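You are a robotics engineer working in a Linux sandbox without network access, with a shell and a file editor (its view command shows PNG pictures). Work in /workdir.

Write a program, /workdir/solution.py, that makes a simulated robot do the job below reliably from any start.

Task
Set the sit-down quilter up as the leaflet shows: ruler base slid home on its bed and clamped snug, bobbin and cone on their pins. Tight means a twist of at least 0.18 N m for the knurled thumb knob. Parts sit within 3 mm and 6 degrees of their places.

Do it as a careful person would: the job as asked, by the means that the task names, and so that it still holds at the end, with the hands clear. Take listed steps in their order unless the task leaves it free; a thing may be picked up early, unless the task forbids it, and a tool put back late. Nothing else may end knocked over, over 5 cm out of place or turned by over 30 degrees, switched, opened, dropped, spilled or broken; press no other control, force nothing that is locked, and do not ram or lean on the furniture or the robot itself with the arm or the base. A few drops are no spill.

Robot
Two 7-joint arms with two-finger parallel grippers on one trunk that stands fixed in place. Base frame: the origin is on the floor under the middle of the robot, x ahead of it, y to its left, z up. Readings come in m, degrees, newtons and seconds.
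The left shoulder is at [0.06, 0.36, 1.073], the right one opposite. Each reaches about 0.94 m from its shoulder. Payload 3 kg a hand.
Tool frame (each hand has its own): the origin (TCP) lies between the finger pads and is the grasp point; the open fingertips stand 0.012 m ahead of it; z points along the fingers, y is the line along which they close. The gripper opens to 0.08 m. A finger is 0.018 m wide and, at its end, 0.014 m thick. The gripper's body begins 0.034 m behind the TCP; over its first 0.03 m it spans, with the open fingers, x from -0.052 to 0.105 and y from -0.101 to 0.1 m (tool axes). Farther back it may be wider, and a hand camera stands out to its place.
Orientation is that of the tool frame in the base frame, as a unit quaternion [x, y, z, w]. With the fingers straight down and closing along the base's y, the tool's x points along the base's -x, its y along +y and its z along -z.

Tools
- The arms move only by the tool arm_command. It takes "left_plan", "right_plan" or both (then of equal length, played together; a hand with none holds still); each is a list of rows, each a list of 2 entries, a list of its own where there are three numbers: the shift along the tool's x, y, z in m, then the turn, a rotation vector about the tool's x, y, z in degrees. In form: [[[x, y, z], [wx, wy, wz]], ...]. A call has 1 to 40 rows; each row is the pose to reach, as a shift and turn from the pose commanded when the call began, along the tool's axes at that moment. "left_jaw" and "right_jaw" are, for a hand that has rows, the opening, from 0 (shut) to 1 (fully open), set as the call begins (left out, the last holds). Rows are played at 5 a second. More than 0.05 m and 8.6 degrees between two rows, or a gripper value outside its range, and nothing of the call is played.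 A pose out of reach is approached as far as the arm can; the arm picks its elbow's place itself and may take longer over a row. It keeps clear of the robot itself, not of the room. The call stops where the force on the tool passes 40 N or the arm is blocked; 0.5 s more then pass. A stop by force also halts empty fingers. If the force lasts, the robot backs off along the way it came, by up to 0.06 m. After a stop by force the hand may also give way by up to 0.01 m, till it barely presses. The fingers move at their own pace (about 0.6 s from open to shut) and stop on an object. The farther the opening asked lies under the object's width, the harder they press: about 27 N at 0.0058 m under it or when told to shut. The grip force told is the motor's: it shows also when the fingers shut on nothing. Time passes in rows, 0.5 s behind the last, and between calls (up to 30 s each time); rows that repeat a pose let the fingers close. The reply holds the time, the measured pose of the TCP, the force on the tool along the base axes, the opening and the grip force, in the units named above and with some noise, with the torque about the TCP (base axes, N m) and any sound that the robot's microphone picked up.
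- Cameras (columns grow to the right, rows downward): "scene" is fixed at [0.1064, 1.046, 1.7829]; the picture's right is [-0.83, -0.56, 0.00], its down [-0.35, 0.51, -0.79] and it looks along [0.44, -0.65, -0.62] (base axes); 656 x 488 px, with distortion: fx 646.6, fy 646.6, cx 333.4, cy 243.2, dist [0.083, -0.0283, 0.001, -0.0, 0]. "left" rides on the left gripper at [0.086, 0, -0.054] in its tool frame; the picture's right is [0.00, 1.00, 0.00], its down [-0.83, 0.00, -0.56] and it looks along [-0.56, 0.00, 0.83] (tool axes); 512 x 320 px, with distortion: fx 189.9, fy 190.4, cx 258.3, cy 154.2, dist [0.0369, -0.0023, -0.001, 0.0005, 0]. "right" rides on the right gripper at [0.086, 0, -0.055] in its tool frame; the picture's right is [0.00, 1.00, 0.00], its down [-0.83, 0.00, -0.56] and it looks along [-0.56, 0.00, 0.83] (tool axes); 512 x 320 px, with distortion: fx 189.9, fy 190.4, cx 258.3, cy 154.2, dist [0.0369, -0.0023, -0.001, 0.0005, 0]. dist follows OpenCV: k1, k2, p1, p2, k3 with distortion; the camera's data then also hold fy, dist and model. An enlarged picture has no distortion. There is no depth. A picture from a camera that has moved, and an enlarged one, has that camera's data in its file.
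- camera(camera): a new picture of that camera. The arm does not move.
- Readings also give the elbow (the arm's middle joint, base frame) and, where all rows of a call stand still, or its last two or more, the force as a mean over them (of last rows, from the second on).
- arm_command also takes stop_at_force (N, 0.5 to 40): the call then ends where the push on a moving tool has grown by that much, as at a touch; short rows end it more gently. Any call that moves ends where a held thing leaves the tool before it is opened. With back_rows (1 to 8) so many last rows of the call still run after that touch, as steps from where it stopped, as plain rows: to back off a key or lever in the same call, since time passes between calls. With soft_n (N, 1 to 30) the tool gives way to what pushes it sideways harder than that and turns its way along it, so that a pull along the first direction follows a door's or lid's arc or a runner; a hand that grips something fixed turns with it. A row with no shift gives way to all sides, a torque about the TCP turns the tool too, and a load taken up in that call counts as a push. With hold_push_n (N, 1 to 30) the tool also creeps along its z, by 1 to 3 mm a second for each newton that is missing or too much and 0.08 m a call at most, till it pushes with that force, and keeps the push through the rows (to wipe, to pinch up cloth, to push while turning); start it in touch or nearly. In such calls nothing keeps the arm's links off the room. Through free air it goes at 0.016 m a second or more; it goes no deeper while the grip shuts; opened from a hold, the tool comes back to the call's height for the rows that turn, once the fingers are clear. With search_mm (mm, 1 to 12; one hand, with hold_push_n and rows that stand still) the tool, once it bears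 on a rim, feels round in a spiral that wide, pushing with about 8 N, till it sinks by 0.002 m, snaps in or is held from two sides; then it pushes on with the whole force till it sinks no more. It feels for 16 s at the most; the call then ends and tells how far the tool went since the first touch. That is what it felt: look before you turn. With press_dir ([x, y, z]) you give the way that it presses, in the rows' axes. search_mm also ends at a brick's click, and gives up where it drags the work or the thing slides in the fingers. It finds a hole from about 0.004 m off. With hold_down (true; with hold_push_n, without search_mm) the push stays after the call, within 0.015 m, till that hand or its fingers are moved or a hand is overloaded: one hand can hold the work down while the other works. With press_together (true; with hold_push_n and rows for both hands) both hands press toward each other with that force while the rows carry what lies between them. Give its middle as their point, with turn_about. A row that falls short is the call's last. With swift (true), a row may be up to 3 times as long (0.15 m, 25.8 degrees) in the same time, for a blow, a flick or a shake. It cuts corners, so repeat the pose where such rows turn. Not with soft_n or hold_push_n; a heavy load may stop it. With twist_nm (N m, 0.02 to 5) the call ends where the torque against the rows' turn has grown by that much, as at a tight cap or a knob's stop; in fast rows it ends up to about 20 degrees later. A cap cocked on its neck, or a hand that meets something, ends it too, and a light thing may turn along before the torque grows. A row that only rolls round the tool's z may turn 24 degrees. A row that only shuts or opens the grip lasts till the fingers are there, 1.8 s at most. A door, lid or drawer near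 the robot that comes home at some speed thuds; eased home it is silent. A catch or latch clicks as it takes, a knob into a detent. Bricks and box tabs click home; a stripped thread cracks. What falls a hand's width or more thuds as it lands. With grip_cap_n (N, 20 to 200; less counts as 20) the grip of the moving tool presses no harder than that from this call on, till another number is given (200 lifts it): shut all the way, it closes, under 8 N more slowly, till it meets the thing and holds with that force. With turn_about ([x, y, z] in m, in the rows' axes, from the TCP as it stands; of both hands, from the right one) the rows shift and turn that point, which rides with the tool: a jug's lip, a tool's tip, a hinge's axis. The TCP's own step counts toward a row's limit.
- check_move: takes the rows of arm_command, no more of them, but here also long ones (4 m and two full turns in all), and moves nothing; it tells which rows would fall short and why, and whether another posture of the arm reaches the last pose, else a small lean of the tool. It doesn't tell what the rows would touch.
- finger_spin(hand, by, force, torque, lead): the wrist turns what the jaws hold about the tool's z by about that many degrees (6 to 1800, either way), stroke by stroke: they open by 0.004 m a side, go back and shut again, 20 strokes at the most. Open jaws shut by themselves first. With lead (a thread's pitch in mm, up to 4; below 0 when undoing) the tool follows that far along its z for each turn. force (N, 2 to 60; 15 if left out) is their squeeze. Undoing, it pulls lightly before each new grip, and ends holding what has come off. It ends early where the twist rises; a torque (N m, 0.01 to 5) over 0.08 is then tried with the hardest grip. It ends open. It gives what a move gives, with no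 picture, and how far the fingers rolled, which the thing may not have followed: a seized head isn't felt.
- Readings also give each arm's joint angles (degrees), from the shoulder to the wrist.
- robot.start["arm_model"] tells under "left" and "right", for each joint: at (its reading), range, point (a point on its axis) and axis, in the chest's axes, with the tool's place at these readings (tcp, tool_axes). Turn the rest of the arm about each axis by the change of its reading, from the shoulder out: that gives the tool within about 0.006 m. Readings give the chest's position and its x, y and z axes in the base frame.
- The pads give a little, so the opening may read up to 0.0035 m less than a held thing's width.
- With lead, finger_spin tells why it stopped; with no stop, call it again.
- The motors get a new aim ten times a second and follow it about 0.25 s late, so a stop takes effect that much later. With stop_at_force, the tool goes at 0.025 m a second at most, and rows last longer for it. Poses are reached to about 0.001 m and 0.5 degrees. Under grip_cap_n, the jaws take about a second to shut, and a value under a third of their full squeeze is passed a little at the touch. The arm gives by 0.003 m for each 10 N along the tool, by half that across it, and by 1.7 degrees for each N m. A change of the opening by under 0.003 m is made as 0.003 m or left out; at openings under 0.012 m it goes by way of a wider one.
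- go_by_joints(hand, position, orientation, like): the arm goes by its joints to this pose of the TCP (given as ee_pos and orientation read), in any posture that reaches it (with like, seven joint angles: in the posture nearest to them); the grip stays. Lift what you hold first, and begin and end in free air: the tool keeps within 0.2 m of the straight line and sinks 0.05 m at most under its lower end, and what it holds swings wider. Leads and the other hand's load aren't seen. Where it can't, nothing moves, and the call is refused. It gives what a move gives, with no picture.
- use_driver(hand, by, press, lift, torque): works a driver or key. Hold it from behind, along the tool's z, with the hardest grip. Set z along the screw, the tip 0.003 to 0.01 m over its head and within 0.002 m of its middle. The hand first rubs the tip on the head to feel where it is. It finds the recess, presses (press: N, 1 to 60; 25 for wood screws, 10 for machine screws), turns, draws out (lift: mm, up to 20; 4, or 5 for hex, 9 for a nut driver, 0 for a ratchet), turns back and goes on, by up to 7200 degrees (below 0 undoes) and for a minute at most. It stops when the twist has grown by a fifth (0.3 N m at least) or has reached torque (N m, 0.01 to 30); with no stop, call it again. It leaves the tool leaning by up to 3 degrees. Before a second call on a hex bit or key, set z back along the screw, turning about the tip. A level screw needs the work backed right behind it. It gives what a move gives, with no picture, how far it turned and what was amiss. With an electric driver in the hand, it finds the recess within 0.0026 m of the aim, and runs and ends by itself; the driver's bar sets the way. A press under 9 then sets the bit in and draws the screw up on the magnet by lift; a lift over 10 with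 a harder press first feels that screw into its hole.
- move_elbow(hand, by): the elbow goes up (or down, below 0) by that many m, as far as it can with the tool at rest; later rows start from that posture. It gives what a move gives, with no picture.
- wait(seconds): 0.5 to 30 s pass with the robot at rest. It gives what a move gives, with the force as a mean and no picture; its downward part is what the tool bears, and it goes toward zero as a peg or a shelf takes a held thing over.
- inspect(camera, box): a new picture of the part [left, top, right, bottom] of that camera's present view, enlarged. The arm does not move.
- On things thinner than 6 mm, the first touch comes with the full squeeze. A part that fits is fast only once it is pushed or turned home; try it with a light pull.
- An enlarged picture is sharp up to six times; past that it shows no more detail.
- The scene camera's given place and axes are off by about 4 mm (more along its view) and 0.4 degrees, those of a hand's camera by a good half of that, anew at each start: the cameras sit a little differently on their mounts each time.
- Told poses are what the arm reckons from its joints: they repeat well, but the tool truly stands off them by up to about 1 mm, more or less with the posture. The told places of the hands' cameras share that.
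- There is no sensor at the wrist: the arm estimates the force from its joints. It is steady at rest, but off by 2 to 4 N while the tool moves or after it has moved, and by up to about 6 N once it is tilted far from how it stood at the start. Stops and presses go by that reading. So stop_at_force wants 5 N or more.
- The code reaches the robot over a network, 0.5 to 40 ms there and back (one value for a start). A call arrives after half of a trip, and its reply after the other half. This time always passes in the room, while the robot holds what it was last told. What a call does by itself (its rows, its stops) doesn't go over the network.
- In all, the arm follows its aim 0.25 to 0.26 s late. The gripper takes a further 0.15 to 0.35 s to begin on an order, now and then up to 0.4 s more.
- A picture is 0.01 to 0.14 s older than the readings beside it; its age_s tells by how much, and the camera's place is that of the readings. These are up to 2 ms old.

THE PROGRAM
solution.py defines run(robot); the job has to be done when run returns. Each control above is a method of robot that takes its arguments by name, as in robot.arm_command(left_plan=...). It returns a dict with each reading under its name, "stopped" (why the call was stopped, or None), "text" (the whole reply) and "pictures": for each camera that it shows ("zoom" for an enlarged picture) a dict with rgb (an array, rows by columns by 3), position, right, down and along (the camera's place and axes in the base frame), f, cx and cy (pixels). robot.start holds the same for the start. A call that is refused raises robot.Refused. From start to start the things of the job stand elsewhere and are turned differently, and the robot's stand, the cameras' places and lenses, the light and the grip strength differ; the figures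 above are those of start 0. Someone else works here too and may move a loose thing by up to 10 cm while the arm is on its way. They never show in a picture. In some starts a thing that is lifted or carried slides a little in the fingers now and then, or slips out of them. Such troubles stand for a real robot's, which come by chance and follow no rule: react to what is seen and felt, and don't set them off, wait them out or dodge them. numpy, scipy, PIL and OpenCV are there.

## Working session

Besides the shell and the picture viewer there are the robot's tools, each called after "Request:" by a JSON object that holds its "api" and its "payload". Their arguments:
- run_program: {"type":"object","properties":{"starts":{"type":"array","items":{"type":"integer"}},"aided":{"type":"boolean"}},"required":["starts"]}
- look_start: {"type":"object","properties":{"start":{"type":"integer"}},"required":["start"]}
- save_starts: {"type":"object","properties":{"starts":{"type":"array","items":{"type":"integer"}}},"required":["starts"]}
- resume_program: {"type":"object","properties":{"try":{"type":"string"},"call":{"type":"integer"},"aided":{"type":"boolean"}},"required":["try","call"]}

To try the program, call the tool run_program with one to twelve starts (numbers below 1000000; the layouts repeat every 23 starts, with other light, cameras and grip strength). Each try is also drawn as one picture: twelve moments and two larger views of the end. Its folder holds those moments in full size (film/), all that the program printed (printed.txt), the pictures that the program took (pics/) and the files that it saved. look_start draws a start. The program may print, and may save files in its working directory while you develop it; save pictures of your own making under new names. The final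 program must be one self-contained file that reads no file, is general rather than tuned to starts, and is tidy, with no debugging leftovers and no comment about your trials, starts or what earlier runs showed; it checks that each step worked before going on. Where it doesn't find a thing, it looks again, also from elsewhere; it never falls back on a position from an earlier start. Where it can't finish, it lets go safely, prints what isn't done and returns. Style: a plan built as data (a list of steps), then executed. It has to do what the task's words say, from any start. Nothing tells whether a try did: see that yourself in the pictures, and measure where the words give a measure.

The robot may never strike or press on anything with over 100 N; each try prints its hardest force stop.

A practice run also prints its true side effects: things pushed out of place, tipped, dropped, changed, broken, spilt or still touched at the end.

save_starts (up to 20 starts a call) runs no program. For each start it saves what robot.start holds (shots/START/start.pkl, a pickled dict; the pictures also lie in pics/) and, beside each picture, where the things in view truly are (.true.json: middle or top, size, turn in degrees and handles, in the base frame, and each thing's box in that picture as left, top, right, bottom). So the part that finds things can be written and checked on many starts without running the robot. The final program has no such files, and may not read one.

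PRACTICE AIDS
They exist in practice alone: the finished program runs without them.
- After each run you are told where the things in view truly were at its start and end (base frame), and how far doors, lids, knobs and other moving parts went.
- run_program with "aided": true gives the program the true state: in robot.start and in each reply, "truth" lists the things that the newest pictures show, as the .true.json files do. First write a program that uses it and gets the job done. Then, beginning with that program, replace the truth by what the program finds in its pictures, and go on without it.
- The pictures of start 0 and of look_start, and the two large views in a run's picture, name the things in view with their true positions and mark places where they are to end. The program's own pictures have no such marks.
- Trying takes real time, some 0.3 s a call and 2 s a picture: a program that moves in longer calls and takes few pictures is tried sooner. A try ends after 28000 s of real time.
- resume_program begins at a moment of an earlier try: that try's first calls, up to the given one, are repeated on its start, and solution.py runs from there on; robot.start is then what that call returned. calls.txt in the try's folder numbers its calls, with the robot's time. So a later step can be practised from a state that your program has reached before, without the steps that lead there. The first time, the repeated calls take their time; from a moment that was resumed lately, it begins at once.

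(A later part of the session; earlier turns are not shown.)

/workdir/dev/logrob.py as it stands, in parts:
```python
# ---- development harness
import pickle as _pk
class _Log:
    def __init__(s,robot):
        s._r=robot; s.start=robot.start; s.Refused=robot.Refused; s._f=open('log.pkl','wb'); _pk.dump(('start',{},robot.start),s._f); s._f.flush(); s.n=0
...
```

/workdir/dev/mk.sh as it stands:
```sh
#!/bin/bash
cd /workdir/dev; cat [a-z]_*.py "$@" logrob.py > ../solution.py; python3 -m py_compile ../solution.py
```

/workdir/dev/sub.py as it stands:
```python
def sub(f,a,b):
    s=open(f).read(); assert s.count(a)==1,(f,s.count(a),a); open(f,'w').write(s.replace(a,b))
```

```bash
cd /workdir/dev; cat e_move.py
```

```text
# ---------------------------------------------------------------- moving

NOMINAL_MOUNT = aimed((0.0856, 0, -0.0547), vec(-0.5624, 0, 0.8269), Y)
PADS = Lines([line for s in (-1, 1) for line in (
    [(0.0087, s * 0.04932, -0.0041), (0.0087, s * 0.04932, 0.0059), (0, s, 0)],
    [(0.006, s * 0.04782, -0.0059), (-0.008, s * 0.04782, -0.0059), (0, s, 0)],
    [(0.0077, s * 0.041, 0.0103), (0.0077, s * 0.0475, 0.0103), (0, 0, 1)],
    [(-0.0089, s * 0.042, -0.0052), (-0.0089, s * 0.0475, -0.0052), (0, 0, -1)])], dark)
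CAMERA = Block((0.02, -0.022, -0.1), (0.112, 0.022, -0.04))
WIDE_OPEN = 0.08


class Trouble(Exception):
    """A step did not work out."""


class Room:
    """The blocks that the arms must keep clear of, by the name of their thing."""

    def __init__(self):
        self.things = {"stand": [Block((-0.3, -0.6, 0), (0.21, 0.6, TABLE))]
                       + [post(0.09, TABLE, 0.9, shift(0.05, y)) for y in (-0.36, 0.36)],
                       "table": [Block((0.45, -2, TABLE - 0.04), (1.3, 2, TABLE))]}
        self.table_front, self.detours = None, []

    def blocks(self, skip=(), above=0.0):
        return [block for name, blocks in self.things.items() if name not in skip
                for block in blocks if block.top > above]

    def clearance(self, centres, radii, skip=(), above=0.0):
        """The least distance of balls (..., k, 3) from the things."""
        least = np.full(centres.shape[:-2], 1.0)
        low, high = (end(centres.reshape(-1, 3), 0) for end in (np.min, np.max))
        for block in self.blocks(skip, above):
            if block.distance((low + high) / 2) - norm(high - low) / 2 < 0.1:
                least = np.minimum(least, (block.distance(centres) - radii).min(-1))
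        return least

    def hand_room(self, poses, opening, skip=(), floor=0.0, near=()):
        """A hand's clearance; its fingers may come close to a floor of the given height and to the things named near."""
        balls = hand_balls(opening)
        body, fingers = balls[balls[:, 2] < -0.03], balls[balls[:, 2] >= -0.03]
        least = np.minimum(self.clearance(placed(poses, body), body[:, 3], skip),
                           self.clearance(placed(poses, fingers), fingers[:, 3], skip + near, floor + 0.001))
        corners = np.array([(x, y, 0.012) for x in (-0.009, 0.009) for y in (-opening / 2 - 0.014, opening / 2 + 0.014)])
        return np.where(placed(poses, corners)[..., 2].min(-1) > floor, least, -1)

    def ways(self, a, b, opening, load, skip):
        """A few clear ways for a hand with a load, as (cost, poses). Low and short ones come first."""
        def room(poses):
            return np.minimum(self.hand_room(poses, opening, skip), self.clearance(placed(poses, load), 0, skip))

        def clear(poses):
            return np.all(room(poses) >= needed(np.array(poses)[:, :3, 3]))

        needed, count = allowance([a[:3, 3], b[:3, 3]], room([a, b]), 0.1, 0.013), 0
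        tracks = [np.array([a[:3, 3], *detour, b[:3, 3]]) * (1, 1, 0)
                  for detour in [[]] + self.detours + [detour[::-1] for detour in self.detours]]
        lengths = [norm(np.diff(track, axis=0), axis=1).sum() for track in tracks]
        queue = [(0.7 * length + 0.1 * (turning != (0, 1)) + 0.3 * long_way, 0.0, index, turning, long_way)
                 for index, length in enumerate(lengths) if length < lengths[0] + 0.45
                 for turning in ((0, 1), (0, 0), (1, 1)) for long_way in (False, True)]
        heapq.heapify(queue)
        shapes = {}
        while queue and count < 5:
            cost, rise, index, *style = heapq.heappop(queue)
            if not rise:
                shapes[index, tuple(style)] = swept(a, b, tracks[index], *style)
            across = [moved(pose, (min(a[2, 3], b[2, 3]) + rise) * Z) for pose in shapes[index, tuple(style)]]
            more = 0.015 + 0.2 * rise
            if clear(across[::3]):
                way = [a, *between(a, across[0], 0.06, 90)[:-1], *across, *between(across[-1], b, 0.06, 90)]
                if clear(along(way)):
                    yield cost, way
                    count, more = count + 1, more + 0.05
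            if rise + more < 0.35:
                heapq.heappush(queue, (cost + 4 * more, rise + more, index, *style))

    def supports(self, spot, skip, within):
        """The heights of the low, flat tops under a spot or within a distance of it."""
        return sorted({round(block.top, 4) for block in self.blocks(skip, TABLE - 0.001)
                       if block.top < TABLE + 0.02 and block.distance(vec(*spot[:2], block.top - 0.003)) < within})


def allowance(ends, rooms, growth, ample):
    """The clearance that is asked for on a way: ample, but near its ends little more than there is at them."""
    return lambda places: np.minimum(ample, (0.85 * rooms - 0.002 + growth * norm(places[:, None] - ends, axis=-1)).min(1))


def along(path):
    """The poses of a path, and two more between each pair of them."""
    return [path[0]] + [moved(a @ turn(rotation_to(a, b), k), k * (b[:3, 3] - a[:3, 3]))
                        for a, b in zip(path, path[1:]) for k in (1 / 3, 2 / 3, 1)]


def placed(poses, balls):
    """The centres (..., k, 3) of balls that ride on each of the poses."""
    poses = np.asarray(poses)
    return np.einsum("...ij,kj->...ki", poses[..., :3, :3], balls[:, :3]) + poses[..., None, :3, 3]


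class Hand:
    """One arm with its gripper and camera."""

    def __init__(self, robot, side, room, readings):
        self.robot, self.side, self.room, self.readings = robot, side, room, readings
        self.kin = Kinematics(robot.start, side)
        self.lens = robot.start["pictures"][side]
        self.mount = NOMINAL_MOUNT
        self.bias = (camera_pose(self.lens) @ inv(NOMINAL_MOUNT))[:3, 3] - self.pose[:3, 3]
        self.aim = self.pose
        self.part, self.seat, self.width, self.trail = None, None, None, []
        self.other = None
        self.random = np.random.default_rng(0)

    # Readings

    def read(self, name):
        return np.array(self.readings[f"{self.side}_{name}"], float)

    @property
    def pose(self):
        return frame(Rotation.from_quat(self.read("orientation")).as_matrix(), self.read("ee_pos"))

    @property
    def joints(self):
        return self.read("joint angles")

    @property
    def gap(self):
        return float(self.read("finger_gap"))

    @property
    def load(self):
        """The pose of the part that the hand holds."""
        return self.pose @ self.seat

    @property
    def holding(self):
        return self.part is not None and self.gap > self.width - 0.004

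    def call(self, control, **arguments):
        try:
            reply = getattr(self.robot, control)(**arguments)
        except self.robot.Refused as refusal:
            raise Trouble(f"{control} was refused: {refusal}") from refusal
        self.readings.update(reply)
        return reply

    # Looking

    def look(self, point, radius):
        """An enlarged view of the surroundings of a point."""
        local = apply(inv(self.pose @ self.mount), point)
        middle = self.lens["f"] * local[:2] / max(local[2], 0.02) + (self.lens["cx"], self.lens["cy"])
        size = vec(*self.lens["rgb"].shape[1::-1])
        half = np.clip(self.lens["f"] * radius / max(local[2], 0.02) / size[1], 1 / 12, 0.499) * size
        middle = np.clip(middle, half, size - 1 - half)
        return self.picture(np.r_[middle - half, middle + half])

    def picture(self, box):
        picture = self.call("inspect", camera=self.side, box=[int(round(edge)) for edge in box])["pictures"]["zoom"]
        tool = moved(camera_pose(picture) @ inv(NOMINAL_MOUNT), -self.bias)
        view = View(picture, tool @ self.mount, [block.at(tool) for block in self.finger_blocks()])
        view.tool = tool
        return view

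    def panorama(self):
        """The camera's whole view, and the two halves of what lies ahead of the fingers."""
        wide, high = self.lens["rgb"].shape[1::-1]
        return [self.picture(vec(*box) * (wide, high, wide, high))
                for box in ((0, 0, 0.998, 0.997), (0.06, 0.06, 0.56, 0.56), (0.45, 0.06, 0.95, 0.56))]

    def finger_blocks(self):
        y = self.gap / 2
        return [Block((-0.05, -0.102, -0.1), (0.021, 0.102, -0.033))] + [
            Block((-wide, s * (y + inner), back), (wide, s * (y + outer), front))
            for s in (-1, 1) for wide, inner, outer, back, front in
            ((0.0098, -0.001, 0.0155, -0.008, 0.0115), (0.0112, 0.005, 0.027, -0.035, -0.006))]

    def calibrate(self):
        """Finds how the camera sits on its mount, from the open fingers' pads."""
        views = [self.look(apply(self.pose, (0, s * 0.046, 0.001)), 0.018) for s in (-1, 1)]
        tool = views[0].tool
        _, seen = scan([PADS], views, [tool], grid(*[(-0.0078, 0.0078, 0.0006)] * 3), 0.0005)
        about_camera = Lines([[*apply(inv(NOMINAL_MOUNT), line[:2]), line[2] @ NOMINAL_MOUNT[:3, :3]]
                              for line in PADS.lines], dark)
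        for view in views:
            view.hiders = []
        seen, share = fit([about_camera], seen @ NOMINAL_MOUNT, views, level(0.002, 0.002, 0.1, 0.1), 0.0008)
        if share > 0.6:
            self.mount = NOMINAL_MOUNT @ inv(seen) @ tool @ NOMINAL_MOUNT
        return share > 0.6

    # Straight moves

    def send(self, poses, opening=None, **options):
        """Plays poses as rows; tells why the call was stopped, if it was."""
        options[f"{self.side}_plan"] = [[apply(inv(self.aim), pose[:3, 3]).tolist(), rotation_to(self.aim, pose).tolist()]
                                        for pose in poses]
        if opening is not None:
            options[f"{self.side}_jaw"] = float(np.clip(opening / WIDE_OPEN, 0, 1))
        stopped = self.call("arm_command", **options)["stopped"]
        distance, degrees = apart(self.pose, poses[-1])
        followed = not stopped and distance < 0.004 and degrees < 2 and not {"hold_push_n", "soft_n"} & set(options)
        self.aim = poses[-1] if followed else self.pose
        return stopped

    def slide(self, *goals, step=0.03, degrees=7.0, rest=2, opening=None, **options):
        """Goes straight through the goals; tells why it stopped short, if it did."""
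        poses = [pose for a, b in zip((self.aim,) + goals, goals) for pose in between(a, b, step, degrees)]
        poses += poses[-1:] * rest
        for first in range(0, len(poses), 40):
            stopped = self.send(poses[first:first + 40], opening if first == 0 else None, **options)
            if stopped:
                return stopped
        return None

    def go(self, *goals, **options):
        """Goes straight through free air to the last goal."""
        stopped = self.slide(*goals, **options)
        if stopped or apart(self.pose, goals[-1])[0] > 0.006:
            raise Trouble(f"the {self.side} hand did not get through ({stopped or 'out of reach'})")

    def settle(self, goal):
        """Takes out what is left between the tool and the goal."""
        for _ in range(3):
            miss = goal[:3, 3] - self.pose[:3, 3]
            if norm(miss) < 0.0006:
                break
            self.send([moved(self.aim, 0.6 * miss)] * 3)
        self.aim = goal

    def fingers(self, opening):
        self.send([self.aim] * 6, opening)

    # Planning

    def body(self, joints):
        """Balls of the arm and a few round the hand, as centres and radii."""
        tool = self.kin.tool(joints)
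        rough = np.array([(0, -0.06, -0.06, 0.06), (0, 0.06, -0.06, 0.06), (0.07, 0, -0.06, 0.04), (0, 0, -0.13, 0.06)])
        return np.concatenate([self.kin.balls(joints), placed(tool, rough)], 1), np.r_[ARM_BALLS[:, 4], rough[:, 3]]

    def arm_room(self, joints, with_other=True):
        """The clearance of the links from the room, of the hand from its shoulder, and between the arms."""
        centres, radii = self.body(joints)
        least = self.room.clearance(centres[:, 3:len(ARM_BALLS)], radii[3:len(ARM_BALLS)])
        own = norm(centres[:, 9:, None] - np.concatenate(
            [centres[:, :2], np.tile(self.kin.shoulder[:3, 3], (len(centres), 1, 1))], 1)[:, None], axis=-1)
        least = np.minimum(least, (own - radii[9:, None] - 0.09).min((1, 2)))
        if with_other:
            others, other_radii = self.other.body(self.other.joints)
            gaps = norm(centres[:, :, None] - others[0], axis=-1) - radii[:, None] - other_radii
            least = np.minimum(least, gaps.min((1, 2)) - 0.03)
        return least

    def rate(self, starts, path, with_other=False):
        """How well (1 is ample, 0 is not at all) the path can be followed from each starting posture."""
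        poses = [path[0]] + [pose for a, b in zip(path, path[1:]) for pose in between(a, b, 0.03, 8)]
        passed = self.kin.follow(starts, poses)
        flat = passed.reshape(-1, 7)
        good = np.minimum(self.kin.margin(flat) / 15, self.arm_room(flat, with_other) / 0.03)
        good = good.reshape(passed.shape[:2]).min(1)
        jump = np.abs(np.diff(passed, axis=1, prepend=passed[:, :1])).max((1, 2))
        missed = norm(self.kin.tool(passed[:, -1])[:, :3, 3] - path[-1][:3, 3], axis=1) > 0.002
        return np.where(missed, -1, np.minimum(np.minimum(good, 2 - jump / 15), 1))

    def posture_for(self, path, with_other=False):
        """The best starting posture for a path, as (rating, joints)."""
        starts = self.kin.solutions(path[0], 4.0)
        if len(starts):
            starts = starts[self.arm_room(starts, with_other) > 0]
        if not len(starts):
            return -1.0, None
        rating = self.rate(starts, path, with_other)
        best = np.argmax(rating - norm(starts - self.joints, axis=1) / 1200)
        return rating[best], starts[best]

    def best_pose(self, options):
        """Of some (pose, cost), the one that leaves most room to hand and arm, or None."""
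        rooms = self.room.hand_room([pose for pose, _ in options], WIDE_OPEN)
        costs = [cost + apart(self.pose, pose)[1] / 1500 for pose, cost in options]
        bounds = np.minimum(rooms / 0.04, 1) - costs - (rooms < 0.012)
        best = 0.2, None
        for index in np.argsort(-bounds)[:24]:
            if bounds[index] > best[0] + 0.05:
                value = min(bounds[index], self.posture_for([options[index][0]], True)[0] - costs[index])
                best = max(best, (value, options[index][0]), key=lambda choice: choice[0])
        return best[1]

    def free(self, a, b, needed):
        """Whether the straight way in joint space keeps the needed clearance."""
        joints = np.linspace(a, b, int(np.abs(b - a).max() / 3) + 2)
        return all(np.all(self.transit_room(some) >= needed(some)) for some in (joints[[len(joints) // 2]], joints[::5], joints))

    def transit_room(self, joints):
        tool = self.kin.tool(joints)
        least = np.minimum(self.arm_room(joints), self.room.hand_room(tool, self.gap))
        if self.part:
            load = placed(tool @ self.seat, self.part.corners)
            least = np.minimum(least, self.room.clearance(load, 0))
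            x, _, z = load.mean(-2).T
            least = np.min([least, x - self.room.table_front + 0.04, TABLE + 0.5 - z], 0)
        return least

    def raised(self, joints, needed):
        """Postures (with how far they lead) that draw the tool back and up, clear of everything."""
        pose, found = self.kin.tool(joints)[0], [(0.0, joints)]
        for back, up in itertools.product((0 * X, -0.07 * pose[:3, 2], -0.06 * X, -0.14 * X), (0.02, 0.08, 0.15, 0.25, 0.35)):
            lifted = self.kin.follow(joints, between(pose, moved(pose, back + up * Z), 0.05, 8))[0, -1]
            if self.kin.margin(lifted)[0] > 3 and self.free(joints, lifted, needed):
                found.append((norm(back) + up, lifted))
        return found

    def route(self, goal):
        """Postures that lead clear of everything to the goal posture: directly, or up, across and down."""
        start = self.joints
        for growth, ample in ((0.0004, 0.03), (0.0001, 0.015)):
            needed = allowance([start, goal], self.transit_room(np.array([start, goal])), growth, ample)
            if self.free(start, goal, needed):
                return [start, goal]
            exits = [self.raised(end, needed) for end in (start, goal)]
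            for (_, a), (_, b) in sorted(itertools.product(*exits), key=lambda pair: pair[0][0] ** 2 + pair[1][0] ** 2)[:150]:
                if self.free(a, b, needed):
                    return [start, a, b, goal]
            way = self.roundabout([[[end, joints] for _, joints in found] for end, found in zip((start, goal), exits)], needed)
            if way:
                return way
        raise Trouble(f"the {self.side} arm finds no clear way")

    def roundabout(self, trees, needed):
        """A clear way between the roots of two trees of postures, grown at random toward each other, or None."""
        start, goal = (tree[0][0] for tree in trees)
        for turn_number in range(1000):
            spread = 25 + turn_number / 4
            target = np.clip(start + self.random.random() * (goal - start) + spread * self.random.normal(size=7),
                             self.kin.low + 8, self.kin.high - 8)
            grown, facing = trees[turn_number % 2], trees[1 - turn_number % 2]
            branch = min(grown, key=lambda way: norm(way[-1] - target))
            target = branch[-1] + (target - branch[-1]) * min(1, 45 / norm(target - branch[-1]))
            if not self.free(branch[-1], target, needed):
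                continue
            grown.append(branch + [target])
            meeting = min(facing, key=lambda way: norm(way[-1] - target))
            if self.free(target, meeting[-1], needed):
                way = (grown[-1] + meeting[::-1])[::1 if turn_number % 2 == 0 else -1]
                short = [way.pop(0)]
                while way:
                    last = next((i for i in range(len(way) - 1, 0, -1) if self.free(short[-1], way[i], needed)), 0)
                    short.append(way[last])
                    way = way[last + 1:]
                return short
        return None

    def hop(self, joints):
        pose = self.kin.tool(joints)[0]
        self.trail += [self.joints, joints]
        stopped = self.call("go_by_joints", hand=self.side, position=pose[:3, 3].tolist(),
                            orientation=Rotation.from_matrix(pose[:3, :3]).as_quat().tolist(),
                            like=joints.tolist())["stopped"]
        self.aim = pose if not stopped and apart(self.pose, pose)[0] < 0.004 else self.pose
        if stopped:
            raise Trouble(f"the {self.side} arm was stopped on its way ({stopped})")

    def swing(self, goal):
        """Goes by the joints to a posture, in hops that are short enough to keep to the checked way."""
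        way = self.route(goal)
        for a, b in zip(way, way[1:]):
            for joints in np.linspace(a, b, int(np.ceil(np.abs(b - a).max() / 40)) + 1)[1:]:
                self.hop(joints)

    def postures_along(self, way, then, before=None):
        """Postures that keep the tool on a way and can then follow a path, or None.

        They begin at the present posture or, to plan ahead, at any from which the path before can be followed.
        """
        def toll(good, weight):
            return weight * (1 - good) ** 2 + 1000 * (good < 0.12)

        ways, costs = self.joints[None, None], np.zeros(1)
        if before:
            starts = self.kin.solutions(before[0], 4.0)
            ways = np.stack([starts, self.kin.follow(starts, along(before))[:, -1]], 1)
            costs = toll(self.rate(starts, before), 40)
        for pose in way:
            joints = self.kin.solutions(pose, 2.5)
            if not len(joints) or costs.min() > 1000:
                return None
            good = np.minimum(np.minimum(self.kin.margin(joints) / 15, self.arm_room(joints, not before) / 0.03), 1)
            steps = norm(joints[:, None] - ways[:, -1], axis=-1)
            totals = costs + (steps / 30) ** 3 + 1000 * (steps > 75)
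            ways = np.concatenate([ways[totals.argmin(1)], joints[:, None]], 1)
            costs = totals.min(1) + toll(good, 10)
        costs += toll(self.rate(ways[:, -1], then), 40)
        return ways[costs.argmin()] if costs.min() < 1000 else None

    def hop_along(self, postures):
        """Goes through the postures; a hop that would sag is split in two."""
        for joints in postures:
            middle = (self.joints + joints) / 2
            a, sagging, b = self.kin.tool([self.joints, middle, joints])
            straight = frame(sagging[:3, :3], (a[:3, 3] + b[:3, 3]) / 2)
            if straight[2, 3] - sagging[2, 3] > 0.005:
                self.hop(self.kin.follow(middle, [straight])[0, -1])
            if np.abs(joints - self.joints).max() > 1:
                self.hop(joints)

    def carry(self, path):
        """Brings what the hand holds to the start of a path, low over the table if the arm can."""
        for _, way in self.room.ways(self.aim, path[0], self.gap, apply(self.seat, self.part.corners), ()):
            postures = self.postures_along(way[1:], path)
            if postures is not None:
                self.hop_along(postures)
                return self.go(path[0])
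        return self.travel(path)

    def just_ahead(self, path, rating, least=0.0):
        """Whether a short, straight move leads to the path, in a posture that follows it well enough."""
        distance, degrees = apart(self.pose, path[0])
        if distance > 0.2 or degrees > 30:
            return False
        passed = self.kin.follow(self.joints, between(self.pose, path[0], 0.02, 6))[0]
        room = self.transit_room(np.vstack([self.joints, passed]))
        return (room.min() >= min(0.03, 0.85 * min(room[0], max(room[-1], least)) - 0.002)
                and self.rate(self.joints, [self.pose] + path, True)[0] >= rating)

    def travel(self, path, opening=None, posture=None):
        """Brings the tool to the start of a path, in the given posture or in one that can follow all of it."""
        if opening is not None and opening < self.gap - 0.005:
            self.fingers(opening)
        if posture is None:
            rating, posture = self.posture_for(path, True)
            if rating <= 0:
                raise Trouble(f"the {self.side} arm cannot reach")
            if self.just_ahead(path, min(0.7, rating - 0.1)):
                posture = None
        if posture is not None:
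            self.swing(posture)
        self.go(path[0], opening=opening)
```

```bash
cd /workdir/dev; cat d_model.py g_bench.py
```

```text
# ---------------------------------------------------------------- what the things look like

TABLE = 0.74

# The machine: origin on the table under the middle of the bed's free end, x to the back, y off that end.
BED_TOP, BED_HALF = 0.14, 0.04
BOBBIN_SEAT, CONE_SEAT = vec(-0.1545, -0.269, 0.033), vec(-0.149, -0.354, 0.0215)
BOBBIN_PIN_LENGTH, CONE_PIN_LENGTH = 0.017, 0.06
BED = Block((-BED_HALF, -0.28, 0.089), (BED_HALF, 0, BED_TOP))
UPPER_WORKS = [Block((-0.046, -0.378, 0), (0.046, -0.272, 0.28)),
               Block((-0.033, -0.395, 0.235), (0.033, -0.09, 0.32)),
               Block((-0.036, -0.1, 0.21), (0.036, -0.025, 0.32)),
               Block((-0.05, -0.15, 0.26), (0, -0.115, 0.3)),
               Block((-0.009, -0.08, 0.155), (0.009, -0.05, 0.21))]
FOOT_PLATES = [(-0.06, -0.396, 0.06, -0.09), (-0.209, -0.396, -0.06, -0.232)]
PINS = [post(0.009, -0.015, BOBBIN_PIN_LENGTH, shift(*BOBBIN_SEAT)), post(0.007, 0, CONE_PIN_LENGTH, shift(*CONE_SEAT))]
MACHINE_BLOCKS = [BED, *UPPER_WORKS] + [Block((*p[:2], 0), (*p[2:], 0.018)) for p in FOOT_PLATES]
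FOOT = Outline([prism(rounded(rectangle(*p), 0.004), 0, 0.017) for p in FOOT_PLATES], dark, [BED, *UPPER_WORKS])
NEEDLE_RIM = [(-0.0284, -0.0886), (0.0284, -0.0886), (0.0284, -0.0388), (0.0242, -0.0346), (-0.0242, -0.0346),
              (-0.0284, -0.0388)]
NEEDLE_PLATE, NEEDLE_TOP = (Outline([prism(NEEDLE_RIM, BED_TOP + bottom, BED_TOP + 0.0058)], dark, UPPER_WORKS)
                            for bottom in (0, 0.0057))
CONE_PIN = [Outline([round_solid(0.0298, -0.004, 0) + CONE_SEAT, round_solid(0.006, 0, 0.055) + CONE_SEAT], None)]
BOBBIN_PIN = [Outline([round_solid(0.009, bottom, 0) + BOBBIN_SEAT], None,
                      [post(0.003, 0.0002, BOBBIN_PIN_LENGTH, shift(*BOBBIN_SEAT))]) for bottom in (-0.015, -0.0001)]

TABLE_FRONT, TABLE_END = -0.265, 0.45
TABLE_EDGE = Lines([[(TABLE_FRONT, -0.3, 0), (TABLE_FRONT, 0.42, 0), -X]], bright)
TABLE_TOP = Block((TABLE_FRONT, -1.5, -0.04), (0.4, TABLE_END, 0))
TABLE_FRAME = Block((TABLE_FRONT + 0.03, -1.5, -0.14), (0.4, TABLE_END, -0.04))
REGULATOR = [Block((-0.01, -1.3, 0), (0.4, -0.6, 0.07)), Block((-0.22, -1.3, 0), (0, -0.6, 0.014))]

# The leaflet: origin in the middle of its lower edge. Unless it is made out, all room that it may take is kept clear.
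LEAFLET_FACE = turn(Y, 29) @ aimed((0, 0, 0), X, Y)
LEAFLET = Block((-0.212, 0, -0.003), (0.212, 0.302, 0.12), 0, LEAFLET_FACE)
LEAFLET_ROOM = Block((-0.29, 0, 0), (0.29, 0.34, 0.2), 0, shift(0.08, 0.16) @ LEAFLET_FACE)
LEAFLET_MARKS = [Outline([apply(LEAFLET_FACE, prism(rectangle(*patch), 0, 0.0001)) for patch in patches], tint)
                 for tint, patches in ((None, [(-0.211, 0, 0.211, 0.299)]), (dark, [
                     (-0.188, 0.28, 0.199, 0.293), (-0.188, 0.009, -0.153, 0.045), (-0.153, 0.199, -0.134, 0.227),
                     (0.013, 0.052, 0.035, 0.072), (-0.12, 0.047, -0.103, 0.064), (0.158, 0.23, 0.178, 0.25)]))]

# The ruler base: origin on the plate's underside at the end of its slot, with the machine's axes when it is on.
PLATE, SLOT_HALF = 0.006, 0.029
FRONT, BACK, OPEN_END, SHUT_END = -0.075, 0.105, -0.14, 0.09
STUD, GUIDE = vec(-0.0808, -0.0552, -0.068), vec(-0.065, -0.0372, -0.068)
BRACKET = [Block((0.04, -0.086, 0), (0.058, 0.002, -0.004)), Block((0.04, -0.086, 0), (0.045, 0.002, -0.062)),
           Block((0.04, -0.075, 0), (0.045, -0.022, -0.082)), Block((0.028, -0.112, -0.052), (0.046, -0.08, -0.062))]
RODS = Block(STUD + (0, -0.007, -0.007), (0.04, GUIDE[1] + 0.004, STUD[2] + 0.007))
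PLATE_RIM = rounded([(FRONT, OPEN_END), (-0.0345, OPEN_END), (-SLOT_HALF, -0.1275), (-SLOT_HALF, 0), (SLOT_HALF, 0),
                     (SLOT_HALF, -0.1275), (0.0345, OPEN_END), (BACK, OPEN_END), (BACK, SHUT_END), (FRONT, SHUT_END)],
                    [0.016, 0, 0, 0, 0, 0, 0, 0.016, 0.016, 0.016])
PLATE_UNDERSIDE = Outline([prism(PLATE_RIM, 0, 0.0003)], cream, [RODS, *BRACKET])
PLATE_TOP = Outline([prism(PLATE_RIM, 0, PLATE)], cream, keep=lambda points: points[:, 2] > PLATE - 1e-4)
PLATE_BLOCKS = [Block((FRONT, OPEN_END, 0), (BACK, SHUT_END, PLATE))]


def rod(tip, radius, start, end, end_radius=None):
    """A round solid along x, from start to end behind a rod's tip."""
    return round_solid(radius, start, end, end_radius)[..., [2, 0, 1]] + tip


ROD_ENDS = [Outline([rod(STUD, 0.0029, 0, 0.0015, 0.0034), rod(STUD, 0.004, 0.003, 0.04), rod(STUD, 0.0061, 0.04, 0.05),
                     rod(GUIDE, 0.0017, 0, 0.002, 0.003), rod(GUIDE, 0.003, 0.002, 0.04)], None, PLATE_BLOCKS,
                    lambda points: points[:, 0] < -0.034),
            Outline([rod(STUD, 0.0029, 0, 0.0001), rod(GUIDE, 0.0017, 0, 0.0001)], None, PLATE_BLOCKS)]


def discs(spots, z, tint, hiders=()):
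    return Outline([round_solid(r, z - 0.0001, z + 0.0001, at=(x, y)) for x, y, r in spots], tint, hiders)


class Part:
    """A loose thing.

    Its features are outlines to look for and its blocks the room it takes. Each of its stances lists
    the poses in which it rests on one side. Its twins are poses with the same outline, which only its
    marks tell apart.
    """

    def __init__(self, name, features, blocks, stances, middle, radius, marks=(), twins=(), turned=True, sure=0.55):
        self.name, self.features, self.blocks, self.stances = name, features, blocks, stances
        self.middle, self.radius, self.marks, self.twins = vec(*middle), radius, list(marks), list(twins)
        self.turned, self.sure = turned, sure
        self.corners = np.vstack([block.points() for block in blocks])

    def centre(self, pose):
        return apply(pose, self.middle)


def all_round(rest, last=360, step=10):
    return [turn(Z, yaw) @ rest for yaw in range(0, last, step)]


UPRIGHT = [np.eye(4)]


BASE = Part("ruler base", [PLATE_UNDERSIDE], PLATE_BLOCKS + BRACKET + [RODS],
            [all_round(shift(-0.015, -0.025, PLATE) @ turn(X, 180), step=8)], (0.015, -0.025, 0), 0.14, turned=False)

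# The jaw: origin in the middle of the face marked OUT, y toward its top.
JAW_THICK, JAW_HOLES = 0.01, [(0.002, -0.025, 0.0045), (-0.016, -0.025, 0.0036)]
JAW_FLIP = shift(z=-JAW_THICK) @ turn(Y, 180)
JAW_STANDING = shift(0, -0.005, 0.038) @ turn(X, 90)
JAW_CORE = Block((-0.026, -0.038, -0.0095), (0.026, 0.038, -0.0005))
JAW = Part("clamp jaw", [Outline([prism(rectangle(-0.026, -0.038, 0.026, 0.038), -JAW_THICK, 0)], blue)],
           [Block((-0.026, -0.038, -JAW_THICK), (0.026, 0.038, 0))],
           [all_round(rest, 180) for rest in (shift(z=JAW_THICK), JAW_STANDING, shift(0, -0.005, 0.026) @ aimed((0, 0, 0), -Y, Z))],
           (0, 0, -0.005), 0.04, [discs(JAW_HOLES, z, unblue, [JAW_CORE]) for z in (0, -JAW_THICK)],
           [turn(Z, 180), JAW_FLIP, JAW_FLIP @ turn(Z, 180)], turned=False)

# The turned parts: origin in the middle of the face that they stand on.
WASHER_THICK, KNOB_HEAD, KNOB_LENGTH, BOBBIN_HEIGHT = 0.0049, 0.0202, 0.048, 0.011
KNOB_LYING, CONE_LYING = shift(-0.02, 0, 0.0137) @ turn(Y, 90), shift(-0.048, 0, 0.0245) @ turn(Y, 93.5)
WASHER = Part("washer", [Outline([round_solid(0.0109, 0, WASHER_THICK)], yellow)], [post(0.0109, 0, WASHER_THICK)],
              [UPRIGHT], (0, 0, 0.0025), 0.011)
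KNOB = Part("knob", [Outline([round_solid(0.0137, 0, KNOB_HEAD), round_solid(0.0075, KNOB_HEAD, KNOB_LENGTH)], None),
                     discs([(0, 0, 0.00415)], KNOB_LENGTH, dark, [post(0.006, 0, KNOB_LENGTH - 0.0005)])],
            [post(0.014, 0, KNOB_HEAD), post(0.008, 0, KNOB_LENGTH)], [UPRIGHT, all_round(KNOB_LYING)],
            (0, 0, 0.02), 0.022, sure=0.45)
BOBBIN = Part("bobbin", [Outline([round_solid(0.0125, 0, 0.0009), round_solid(0.0045, 0.0009, 0.0101),
                                  round_solid(0.0125, 0.0101, BOBBIN_HEIGHT)], brass)],
              [post(0.0125, 0, BOBBIN_HEIGHT)], [UPRIGHT, all_round(shift(-0.0055, 0, 0.0125) @ turn(Y, 90), 180)],
              (0, 0, 0.0055), 0.013, twins=[shift(z=BOBBIN_HEIGHT) @ turn(X, 180)])
CONE = Part("cone", [Outline([round_solid(0.0235, 0.0088, 0.0868, 0.019)], purple)],
            [post(0.0245, 0, 0.05), post(0.0215, 0, 0.087), post(0.011, 0, 0.1)], [UPRIGHT, all_round(CONE_LYING)],
            (0, 0, 0.048), 0.035)

# The board that the clamp's parts are laid out on: origin under the jaw, by which it is found.
BOARD_TOP, RISER_TOP = 0.008, 0.016
WASHER_PLACE, KNOB_PLACE = shift(0.067), shift(0.119)
RISERS = [Block((-0.02, -0.03, 0), (0.02, 0.03, RISER_TOP)), post(0.009, 0, RISER_TOP, WASHER_PLACE),
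          post(0.003, 0, 0.0215, WASHER_PLACE)]
BOARD = Part("parts board", [Outline([JAW.features[0].solids[0] + (RISER_TOP + JAW_THICK) * Z], blue)],
             [Block((-0.04, -0.04, 0), (0.141, 0.04, BOARD_TOP))], [all_round(np.eye(4), 180)], (0, 0, 0.021), 0.04,
             [Outline([prism(rectangle(-0.04, -0.04, 0.141, 0.04), 0, BOARD_TOP)], brassy),
              Outline([apply(WASHER_PLACE, round_solid(0.0109, RISER_TOP, RISER_TOP + WASHER_THICK))], yellow)],
             [turn(Z, 180)], turned=False)
LOOSE = [BASE, JAW, WASHER, KNOB, BOBBIN, CONE]
NAMES = tuple(part.name for part in LOOSE)


def underside(part, pose):
    return min(block.at(pose).bottom for block in part.blocks)


# ---------------------------------------------------------------- the bench: what lies where

DOWN = aimed((0, 0, 0), -Z, -X)
# Where a camera stands and what it looks at to search the table (the machine's frame).
VANTAGES = [((-0.27, 0.02, 0.36), (-0.13, 0.02, 0)), ((-0.27, -0.42, 0.36), (-0.1, -0.42, 0)),
            ((0.04, 0.16, 0.34), (0.07, -0.04, 0)), ((0.04, -0.54, 0.34), (0.07, -0.36, 0)),
            ((-0.2, 0.26, 0.38), (-0.05, 0.26, 0)), ((-0.27, -0.16, 0.2), (-0.05, -0.14, 0)),
            ((0.11, -0.2, 0.47), (0.11, -0.18, 0))]

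# Ways round the machine's ends, before its bed and past its pins.
DETOURS = [[(0.08, -0.52, 0), (-0.15, -0.52, 0)], [(0.04, 0.19, 0), (-0.18, 0.17, 0)], [(-0.19, -0.1, 0)],
           [(-0.105, -0.25, 0), (-0.105, -0.41, 0)], [(-0.19, -0.22, 0), (-0.19, -0.41, 0)]]


class Bench:
    """The two hands, the machine and the loose things as they were last seen."""

    def __init__(self, robot):
        self.room, readings = Room(), dict(robot.start)
        self.hands = self.left, self.right = [Hand(robot, side, self.room, readings) for side in ("left", "right")]
        self.left.other, self.right.other = self.right, self.left
        self.machine, self.table_front = None, None
        self.poses, self.views = {}, []

    def note(self, part, pose):
        self.poses[part] = pose
        self.room.things[part.name] = [block.at(pose) for block in part.blocks]

    def forget(self, part):
        self.room.things.pop(part.name, None)

    def locate(self, part):
        if part.name not in self.room.things:
            self.find(part)

    def hiders(self, *skip):
        return self.room.blocks(("table", "stand", "risers", "parts board") + skip)

    def on_machine(self, pose):
        return inv(self.machine) @ pose

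    def nearest_hands(self, point):
        return sorted(self.hands, key=lambda hand: norm(hand.kin.shoulder[:3, 3] - point))

    def stand_by(self, hand):
        rest = moved(DOWN, (0.45, 0.52 * hand.kin.outward, 1.14))
        if apart(hand.pose, rest)[0] > 0.05:
            hand.travel([rest], WIDE_OPEN)

    def face(self, hand, point, eyes):
        """Brings a hand's camera to the first of the places from where it can well look at the point."""
        options = []
        for rank, eye in enumerate(eyes):
            for roll in (0, 35, -35, 70, -70, 110, -110, 180):
                tool = aimed(eye, point - eye, np.cross(X + Z, point - eye)) @ turn(Z, roll) @ inv(NOMINAL_MOUNT)
                options.append((tool, 0.05 * rank + abs(roll) / 900))
        tool = hand.best_pose(options)
        if tool is not None:
            hand.travel([tool], WIDE_OPEN)
        return tool is not None

    def find_machine(self):
        """Looks down on the table from both sides and finds the machine and the table's edge."""
        for x, middle in ((0.62, 0.03), (0.68, 0.2), (0.68, -0.15)):
            for hand in self.nearest_hands(vec(0, middle * 10, 1)):
                hand.travel([moved(DOWN, (x, middle + 0.25 * hand.kin.outward, 1.14))], WIDE_OPEN)
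                if hand.mount is NOMINAL_MOUNT:
                    hand.calibrate()
            self.views = self.left.panorama() + self.right.panorama()
            rests = [on_plane(x + 0.18, middle + 0.12, TABLE, yaw) for yaw in range(-12, 13, 3)]
            _, pose = scan([FOOT, NEEDLE_PLATE], self.views[::3], rests,
                           grid((-0.15, 0.15, 0.008), (-0.28, 0.25, 0.008), (0, 0, 1)), 0.006)
            pose, share = fit([FOOT, NEEDLE_PLATE, *CONE_PIN], pose, self.views, level(0.02, 0, 4), 0.008)
            if share > 0.45:
                self.place_machine(pose)
                edge, _ = fit([TABLE_EDGE], pose, self.views, vec(0.02, 0, 0, 0, 0, 0), 0.012)
                self.table_front = TABLE_FRONT + self.on_machine(edge)[0, 3]
                self.room.table_front = edge[0, 3] + TABLE_FRONT
                return self.find_leaflet()
        raise Trouble("the machine is not in sight")

    def place_machine(self, pose):
        self.machine = pose
        self.room.things["machine"] = [block.at(pose) for block in MACHINE_BLOCKS]
        self.room.things["pins"] = [block.at(pose) for block in PINS]
        self.room.things["table"] = [block.at(pose) for block in (TABLE_TOP, TABLE_FRAME)]
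        self.room.things["regulator"] = [block.at(pose) for block in REGULATOR]
        self.room.detours = [list(apply(pose, points)) for points in DETOURS]

    def find_leaflet(self):
        views, hiders = self.views[:1], self.hiders("leaflet")
        rests = [self.machine @ on_plane(0.15, 0.15, 0, yaw) for yaw in range(-26, 27, 2)]
        _, pose = scan(LEAFLET_MARKS, views, rests, grid((-0.09, 0.06, 0.006), (-0.1, 0.12, 0.006), (0, 0, 1)), 0.005, hiders)
        pose, share = fit(LEAFLET_MARKS, pose, views, level(0.01, 0, 3), 0.008, hiders)
        print("  leaflet", round(share, 2), self.on_machine(pose)[:2, 3], round(yaw_of(pose)))  # dev
        self.room.things["leaflet"] = [LEAFLET.at(pose) if share > 0.45 else LEAFLET_ROOM.at(self.machine)]
        return pose  # dev

    def could_rest(self, part, pose):
        """Whether a part would lie on something at a pose, and not within it."""
        middle, bottom = part.centre(pose), underside(part, pose)
        lower = self.room.supports(middle, NAMES, -0.002)
        return (all(block.distance(middle) > 0 for block in self.hiders(part.name))
                and (part in (BASE, BOARD) or max(lower, default=TABLE) < bottom + 0.003))

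    def match(self, part, views, spot):
        """The part's pose if the views show it near the spot. Only a part that was seen before may have toppled."""
        heights = [TABLE] if part in (BASE, BOARD) else self.room.supports(spot, NAMES, 0.015)
        hiders, best = self.hiders(part.name), (part.sure, None)
        stances = part.stances if part in self.poses else part.stances[:1]
        for view, stance, height in itertools.product(sharpest(views, spot, hiders), stances, heights):
            certainty, pose = match(part, stance, view, spot, height, hiders)
            print("    match", part.name, np.round(spot, 3), height, round(certainty, 2))  # dev
            if certainty > best[0] and self.could_rest(part, pose):
                best = certainty, pose
        return best[1]

    def search(self, part, views, hand=None):
        """Notes the part where the views show it; a hand's camera, if given, enlarges each likely spot."""
        xs, ys = np.meshgrid(np.arange(-0.26, 0.17, 0.004), np.arange(-0.6, 0.44, 0.004))
        spots = apply(self.machine, np.stack([xs, ys, 0 * xs + 0.006 + part.centre(part.stances[0][0])[2]], -1))
        likely = likely_spots(part, views, spots, self.hiders(part.name), 5)
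        if part is BASE:
            likely = list(spots[-35:60:-35, 12:-20:32].reshape(-1, 3))
        if part is KNOB and BOARD in self.poses and KNOB not in self.poses:
            likely = [apply(self.poses[BOARD] @ KNOB_PLACE, 0.028 * Z)] + likely
        for spot in ([part.centre(self.poses[part])] if part in self.poses else []) + likely:
            pose = self.match(part, [hand.look(spot, 3 * part.radius)] if hand and part is not BASE else views, spot)
            if pose is not None:
                self.note(part, pose)
                return True
        return False

    def find(self, part):
        """Looks for a part from one vantage after another, those near its last place first."""
        self.forget(part)
        vantages = [apply(self.machine, pair) for pair in VANTAGES]
        if part in self.poses:
            vantages.sort(key=lambda pair: norm(pair[1] - self.poses[part][:3, 3]))
        for eye, point in vantages:
            eyes = [eye + offset for offset in (0 * X, 0.05 * Z, -0.05 * X, 0.1 * Z - 0.08 * X)]
            for hand in self.nearest_hands(eye):
                self.stand_by(hand.other)
                if self.face(hand, point, eyes):
                    if self.search(part, [hand.look(point, 1), hand.look(point, 0.15)], hand):
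                        return
                    break
        raise Trouble(f"the {part.name} is not to be seen")

    def take_stock(self):
        """Finds the machine and every loose thing."""
        self.find_machine()
        if not self.search(BOARD, self.views):
            self.find(BOARD)
        self.room.things["risers"] = [block.at(self.poses[BOARD]) for block in RISERS]
        for part in [part for part in (JAW, BASE, CONE, WASHER, KNOB, BOBBIN) if not self.search(part, self.views)]:
            self.find(part)
```

```bash
cd /workdir/dev; python3 - <<'E'
from sub import sub
sub('logrob.py',"            s.n+=1\n","            s.n+=1\n            if s.n>BUDGET: raise RuntimeError('call budget spent')\n")
sub('logrob.py',"import pickle as _pk\n","import pickle as _pk\nBUDGET=1400\n")
E
cat t65.py; ls ../runs/047_start10; grep -n "STEP\|TROUBLE\|plate\|needle\|STOP\|thud" ../runs/047_start10/trace.txt | cut -c1-260 | head -60
```

```text
import re,sys,numpy as np
for run in sys.argv[1:]:
    T=open(f'/workdir/runs/{run}/trace.txt').read().split('\n'); out=[]; prev=None; g=None
    for l in T:
        m=re.match(r'\[(\d+)\] arm \w(\d+) t\d+ \[(.*?)\] F\[(.*?)\] M\[(.*?)\] g(\S+)/(\S+) q',l)
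        if m:
            M=float(m.group(5).split(',')[0])
            if 'twist_nm' in l:
                r=re.search(r'in row (\d+)',l); out.append('%d/%d%s'%(round(prev*100),round(M*100),'*'+r.group(1) if r else '')); g=m.group(7)
            prev=M
        if l.startswith(('TROUBLE','STEP')) and out: print(run,'grip',g,len(out),' '.join(out[20:80] if len(out)>30 else out)); out=[]; break
calls.txt
film
film.png
log.pkl
pics
printed.txt
solution.py
step0.pkl
step1.pkl
step2.pkl
trace.txt
1:STEP find the machine and its parts
64:STEP clear the way
155:[106] arm r13 t148 [0.859,-0.2254,0.7664] F[0.8,1.3,2.5] M[-0.22,0.0,-0.09] g0.0/18.4 q[-17,89,50,40,-3,59,85] {'stop_at_force': 7} STOP stopped in row 9 (right hand): the force on the tool changed by as much as was asked; the commanded pose now lies on th
171:[119] arm r13 t169 [0.8577,-0.2272,0.7659] F[-0.1,2.0,3.2] M[-0.24,0.13,-0.24] g0.0/17.8 q[-18,88,48,42,0,58,84] {'stop_at_force': 7} STOP stopped in row 7 (right hand): the force on the tool changed by as much as was asked; the commanded pose now lies on 
187:[132] arm r13 t191 [0.859,-0.228,0.7662] F[0.6,1.1,3.0] M[-0.15,0.05,-0.02] g0.0/17.9 q[-16,88,46,40,2,59,83] {'stop_at_force': 7} STOP stopped in row 10 (right hand): the force on the tool changed by as much as was asked; the commanded pose now lies on th
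203:[145] arm r13 t213 [0.8579,-0.2285,0.7662] F[0.0,1.1,3.0] M[-0.16,0.07,-0.14] g0.0/18.4 q[-16,87,45,41,4,58,83] {'stop_at_force': 7} STOP stopped in row 9 (right hand): the force on the tool changed by as much as was asked; the commanded pose now lies on t
221:[160] arm r13 t238 [0.8643,-0.232,0.7676] F[0.5,0.4,3.5] M[0.04,0.08,-0.12] g0.0/18.6 q[-26,88,56,55,-12,44,86] {'stop_at_force': 7} STOP stopped in row 7 (right hand): the force on the tool changed by as much as was asked; the commanded pose now lies on t
266:STEP put the ruler base on the bed
338:  needle 1.0 [-1.2729  0.3828 -0.    ]
339:  plate 0.91 [-3.4124 -3.0141 -0.1725] [-0.0308  0.0833  0.3438] [ -1.9305 151.3222 142.6808]
341:[264] arm l34 t424 [0.7265,0.1664,0.8838] F[2.8,0.6,-2.2] M[-0.2,0.87,0.23] g0.006/22.6 q[48,41,-25,115,-136,60,-96] {'stop_at_force': 12} STOP stopped in row 29 (left hand): the force on the tool changed by as much as was asked; the commanded pose now lie
345:  needle 1.0 [-0.038  0.357 -0.   ]
346:  plate 0.93 [ 0.5965 -0.8432  0.0874] [-0.0208 -0.0494 -1.3669] [  2.0203 153.8658 143.729 ]
349:[271] arm l34 t438 [0.7271,0.1662,0.8843] F[-0.2,2.0,-1.8] M[0.08,0.79,0.22] g0.006/22.9 q[49,41,-25,114,-134,59,-97] {'stop_at_force': 12} STOP stopped in row 29 (left hand): the force on the tool changed by as much as was asked; the commanded pose now li
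353:  needle 1.0 [ 0.0032 -0.0188 -0.    ]
354:  plate 0.92 [ 0.62   -1.8299  0.0868] [-0.008  -0.0581 -1.7381] [  3.2837 153.3728 145.2023]
359:[280] arm l34 t454 [0.727,0.1658,0.8832] F[-1.9,3.9,3.8] M[-0.27,0.69,0.2] g0.006/23.2 q[49,42,-25,113,-131,60,-98] {'stop_at_force': 12} STOP stopped in row 29 (left hand): the force on the tool changed by as much as was asked; the commanded pose now lies
363:  needle 1.0 [-0.0187 -0.0785 -0.    ]
364:  plate 0.92 [ 0.777  -1.5513  0.0322] [ 0.0093 -0.0187 -1.7394] [  3.3445 153.1618 141.589 ]
367:[287] arm l34 t469 [0.7259,0.1653,0.8848] F[1.7,0.9,-2.8] M[-0.15,0.71,0.41] g0.006/22.5 q[49,42,-25,113,-129,60,-100] {'stop_at_force': 12} STOP stopped in row 30 (left hand): the force on the tool changed by as much as was asked; the commanded pose now l
370:TROUBLE the ruler base does not go on to the bed
415:[333] arm l7 t518 [0.5,0.3796,0.75] F[1.5,-0.4,-2.9] M[-0.31,0.19,0.21] g0.006/23.2 q[-21,56,31,145,-141,118,80] {'stop_at_force': 8} STOP stopped in row 3 (left hand): the force on the tool changed by as much as was asked; the commanded pose now lies on t
426:       ['heard: thud, thud']
427:TROUBLE the ruler base's edge could not be gripped
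507:TROUBLE the ruler base is not to be seen
584:TROUBLE the ruler base is not to be seen
```

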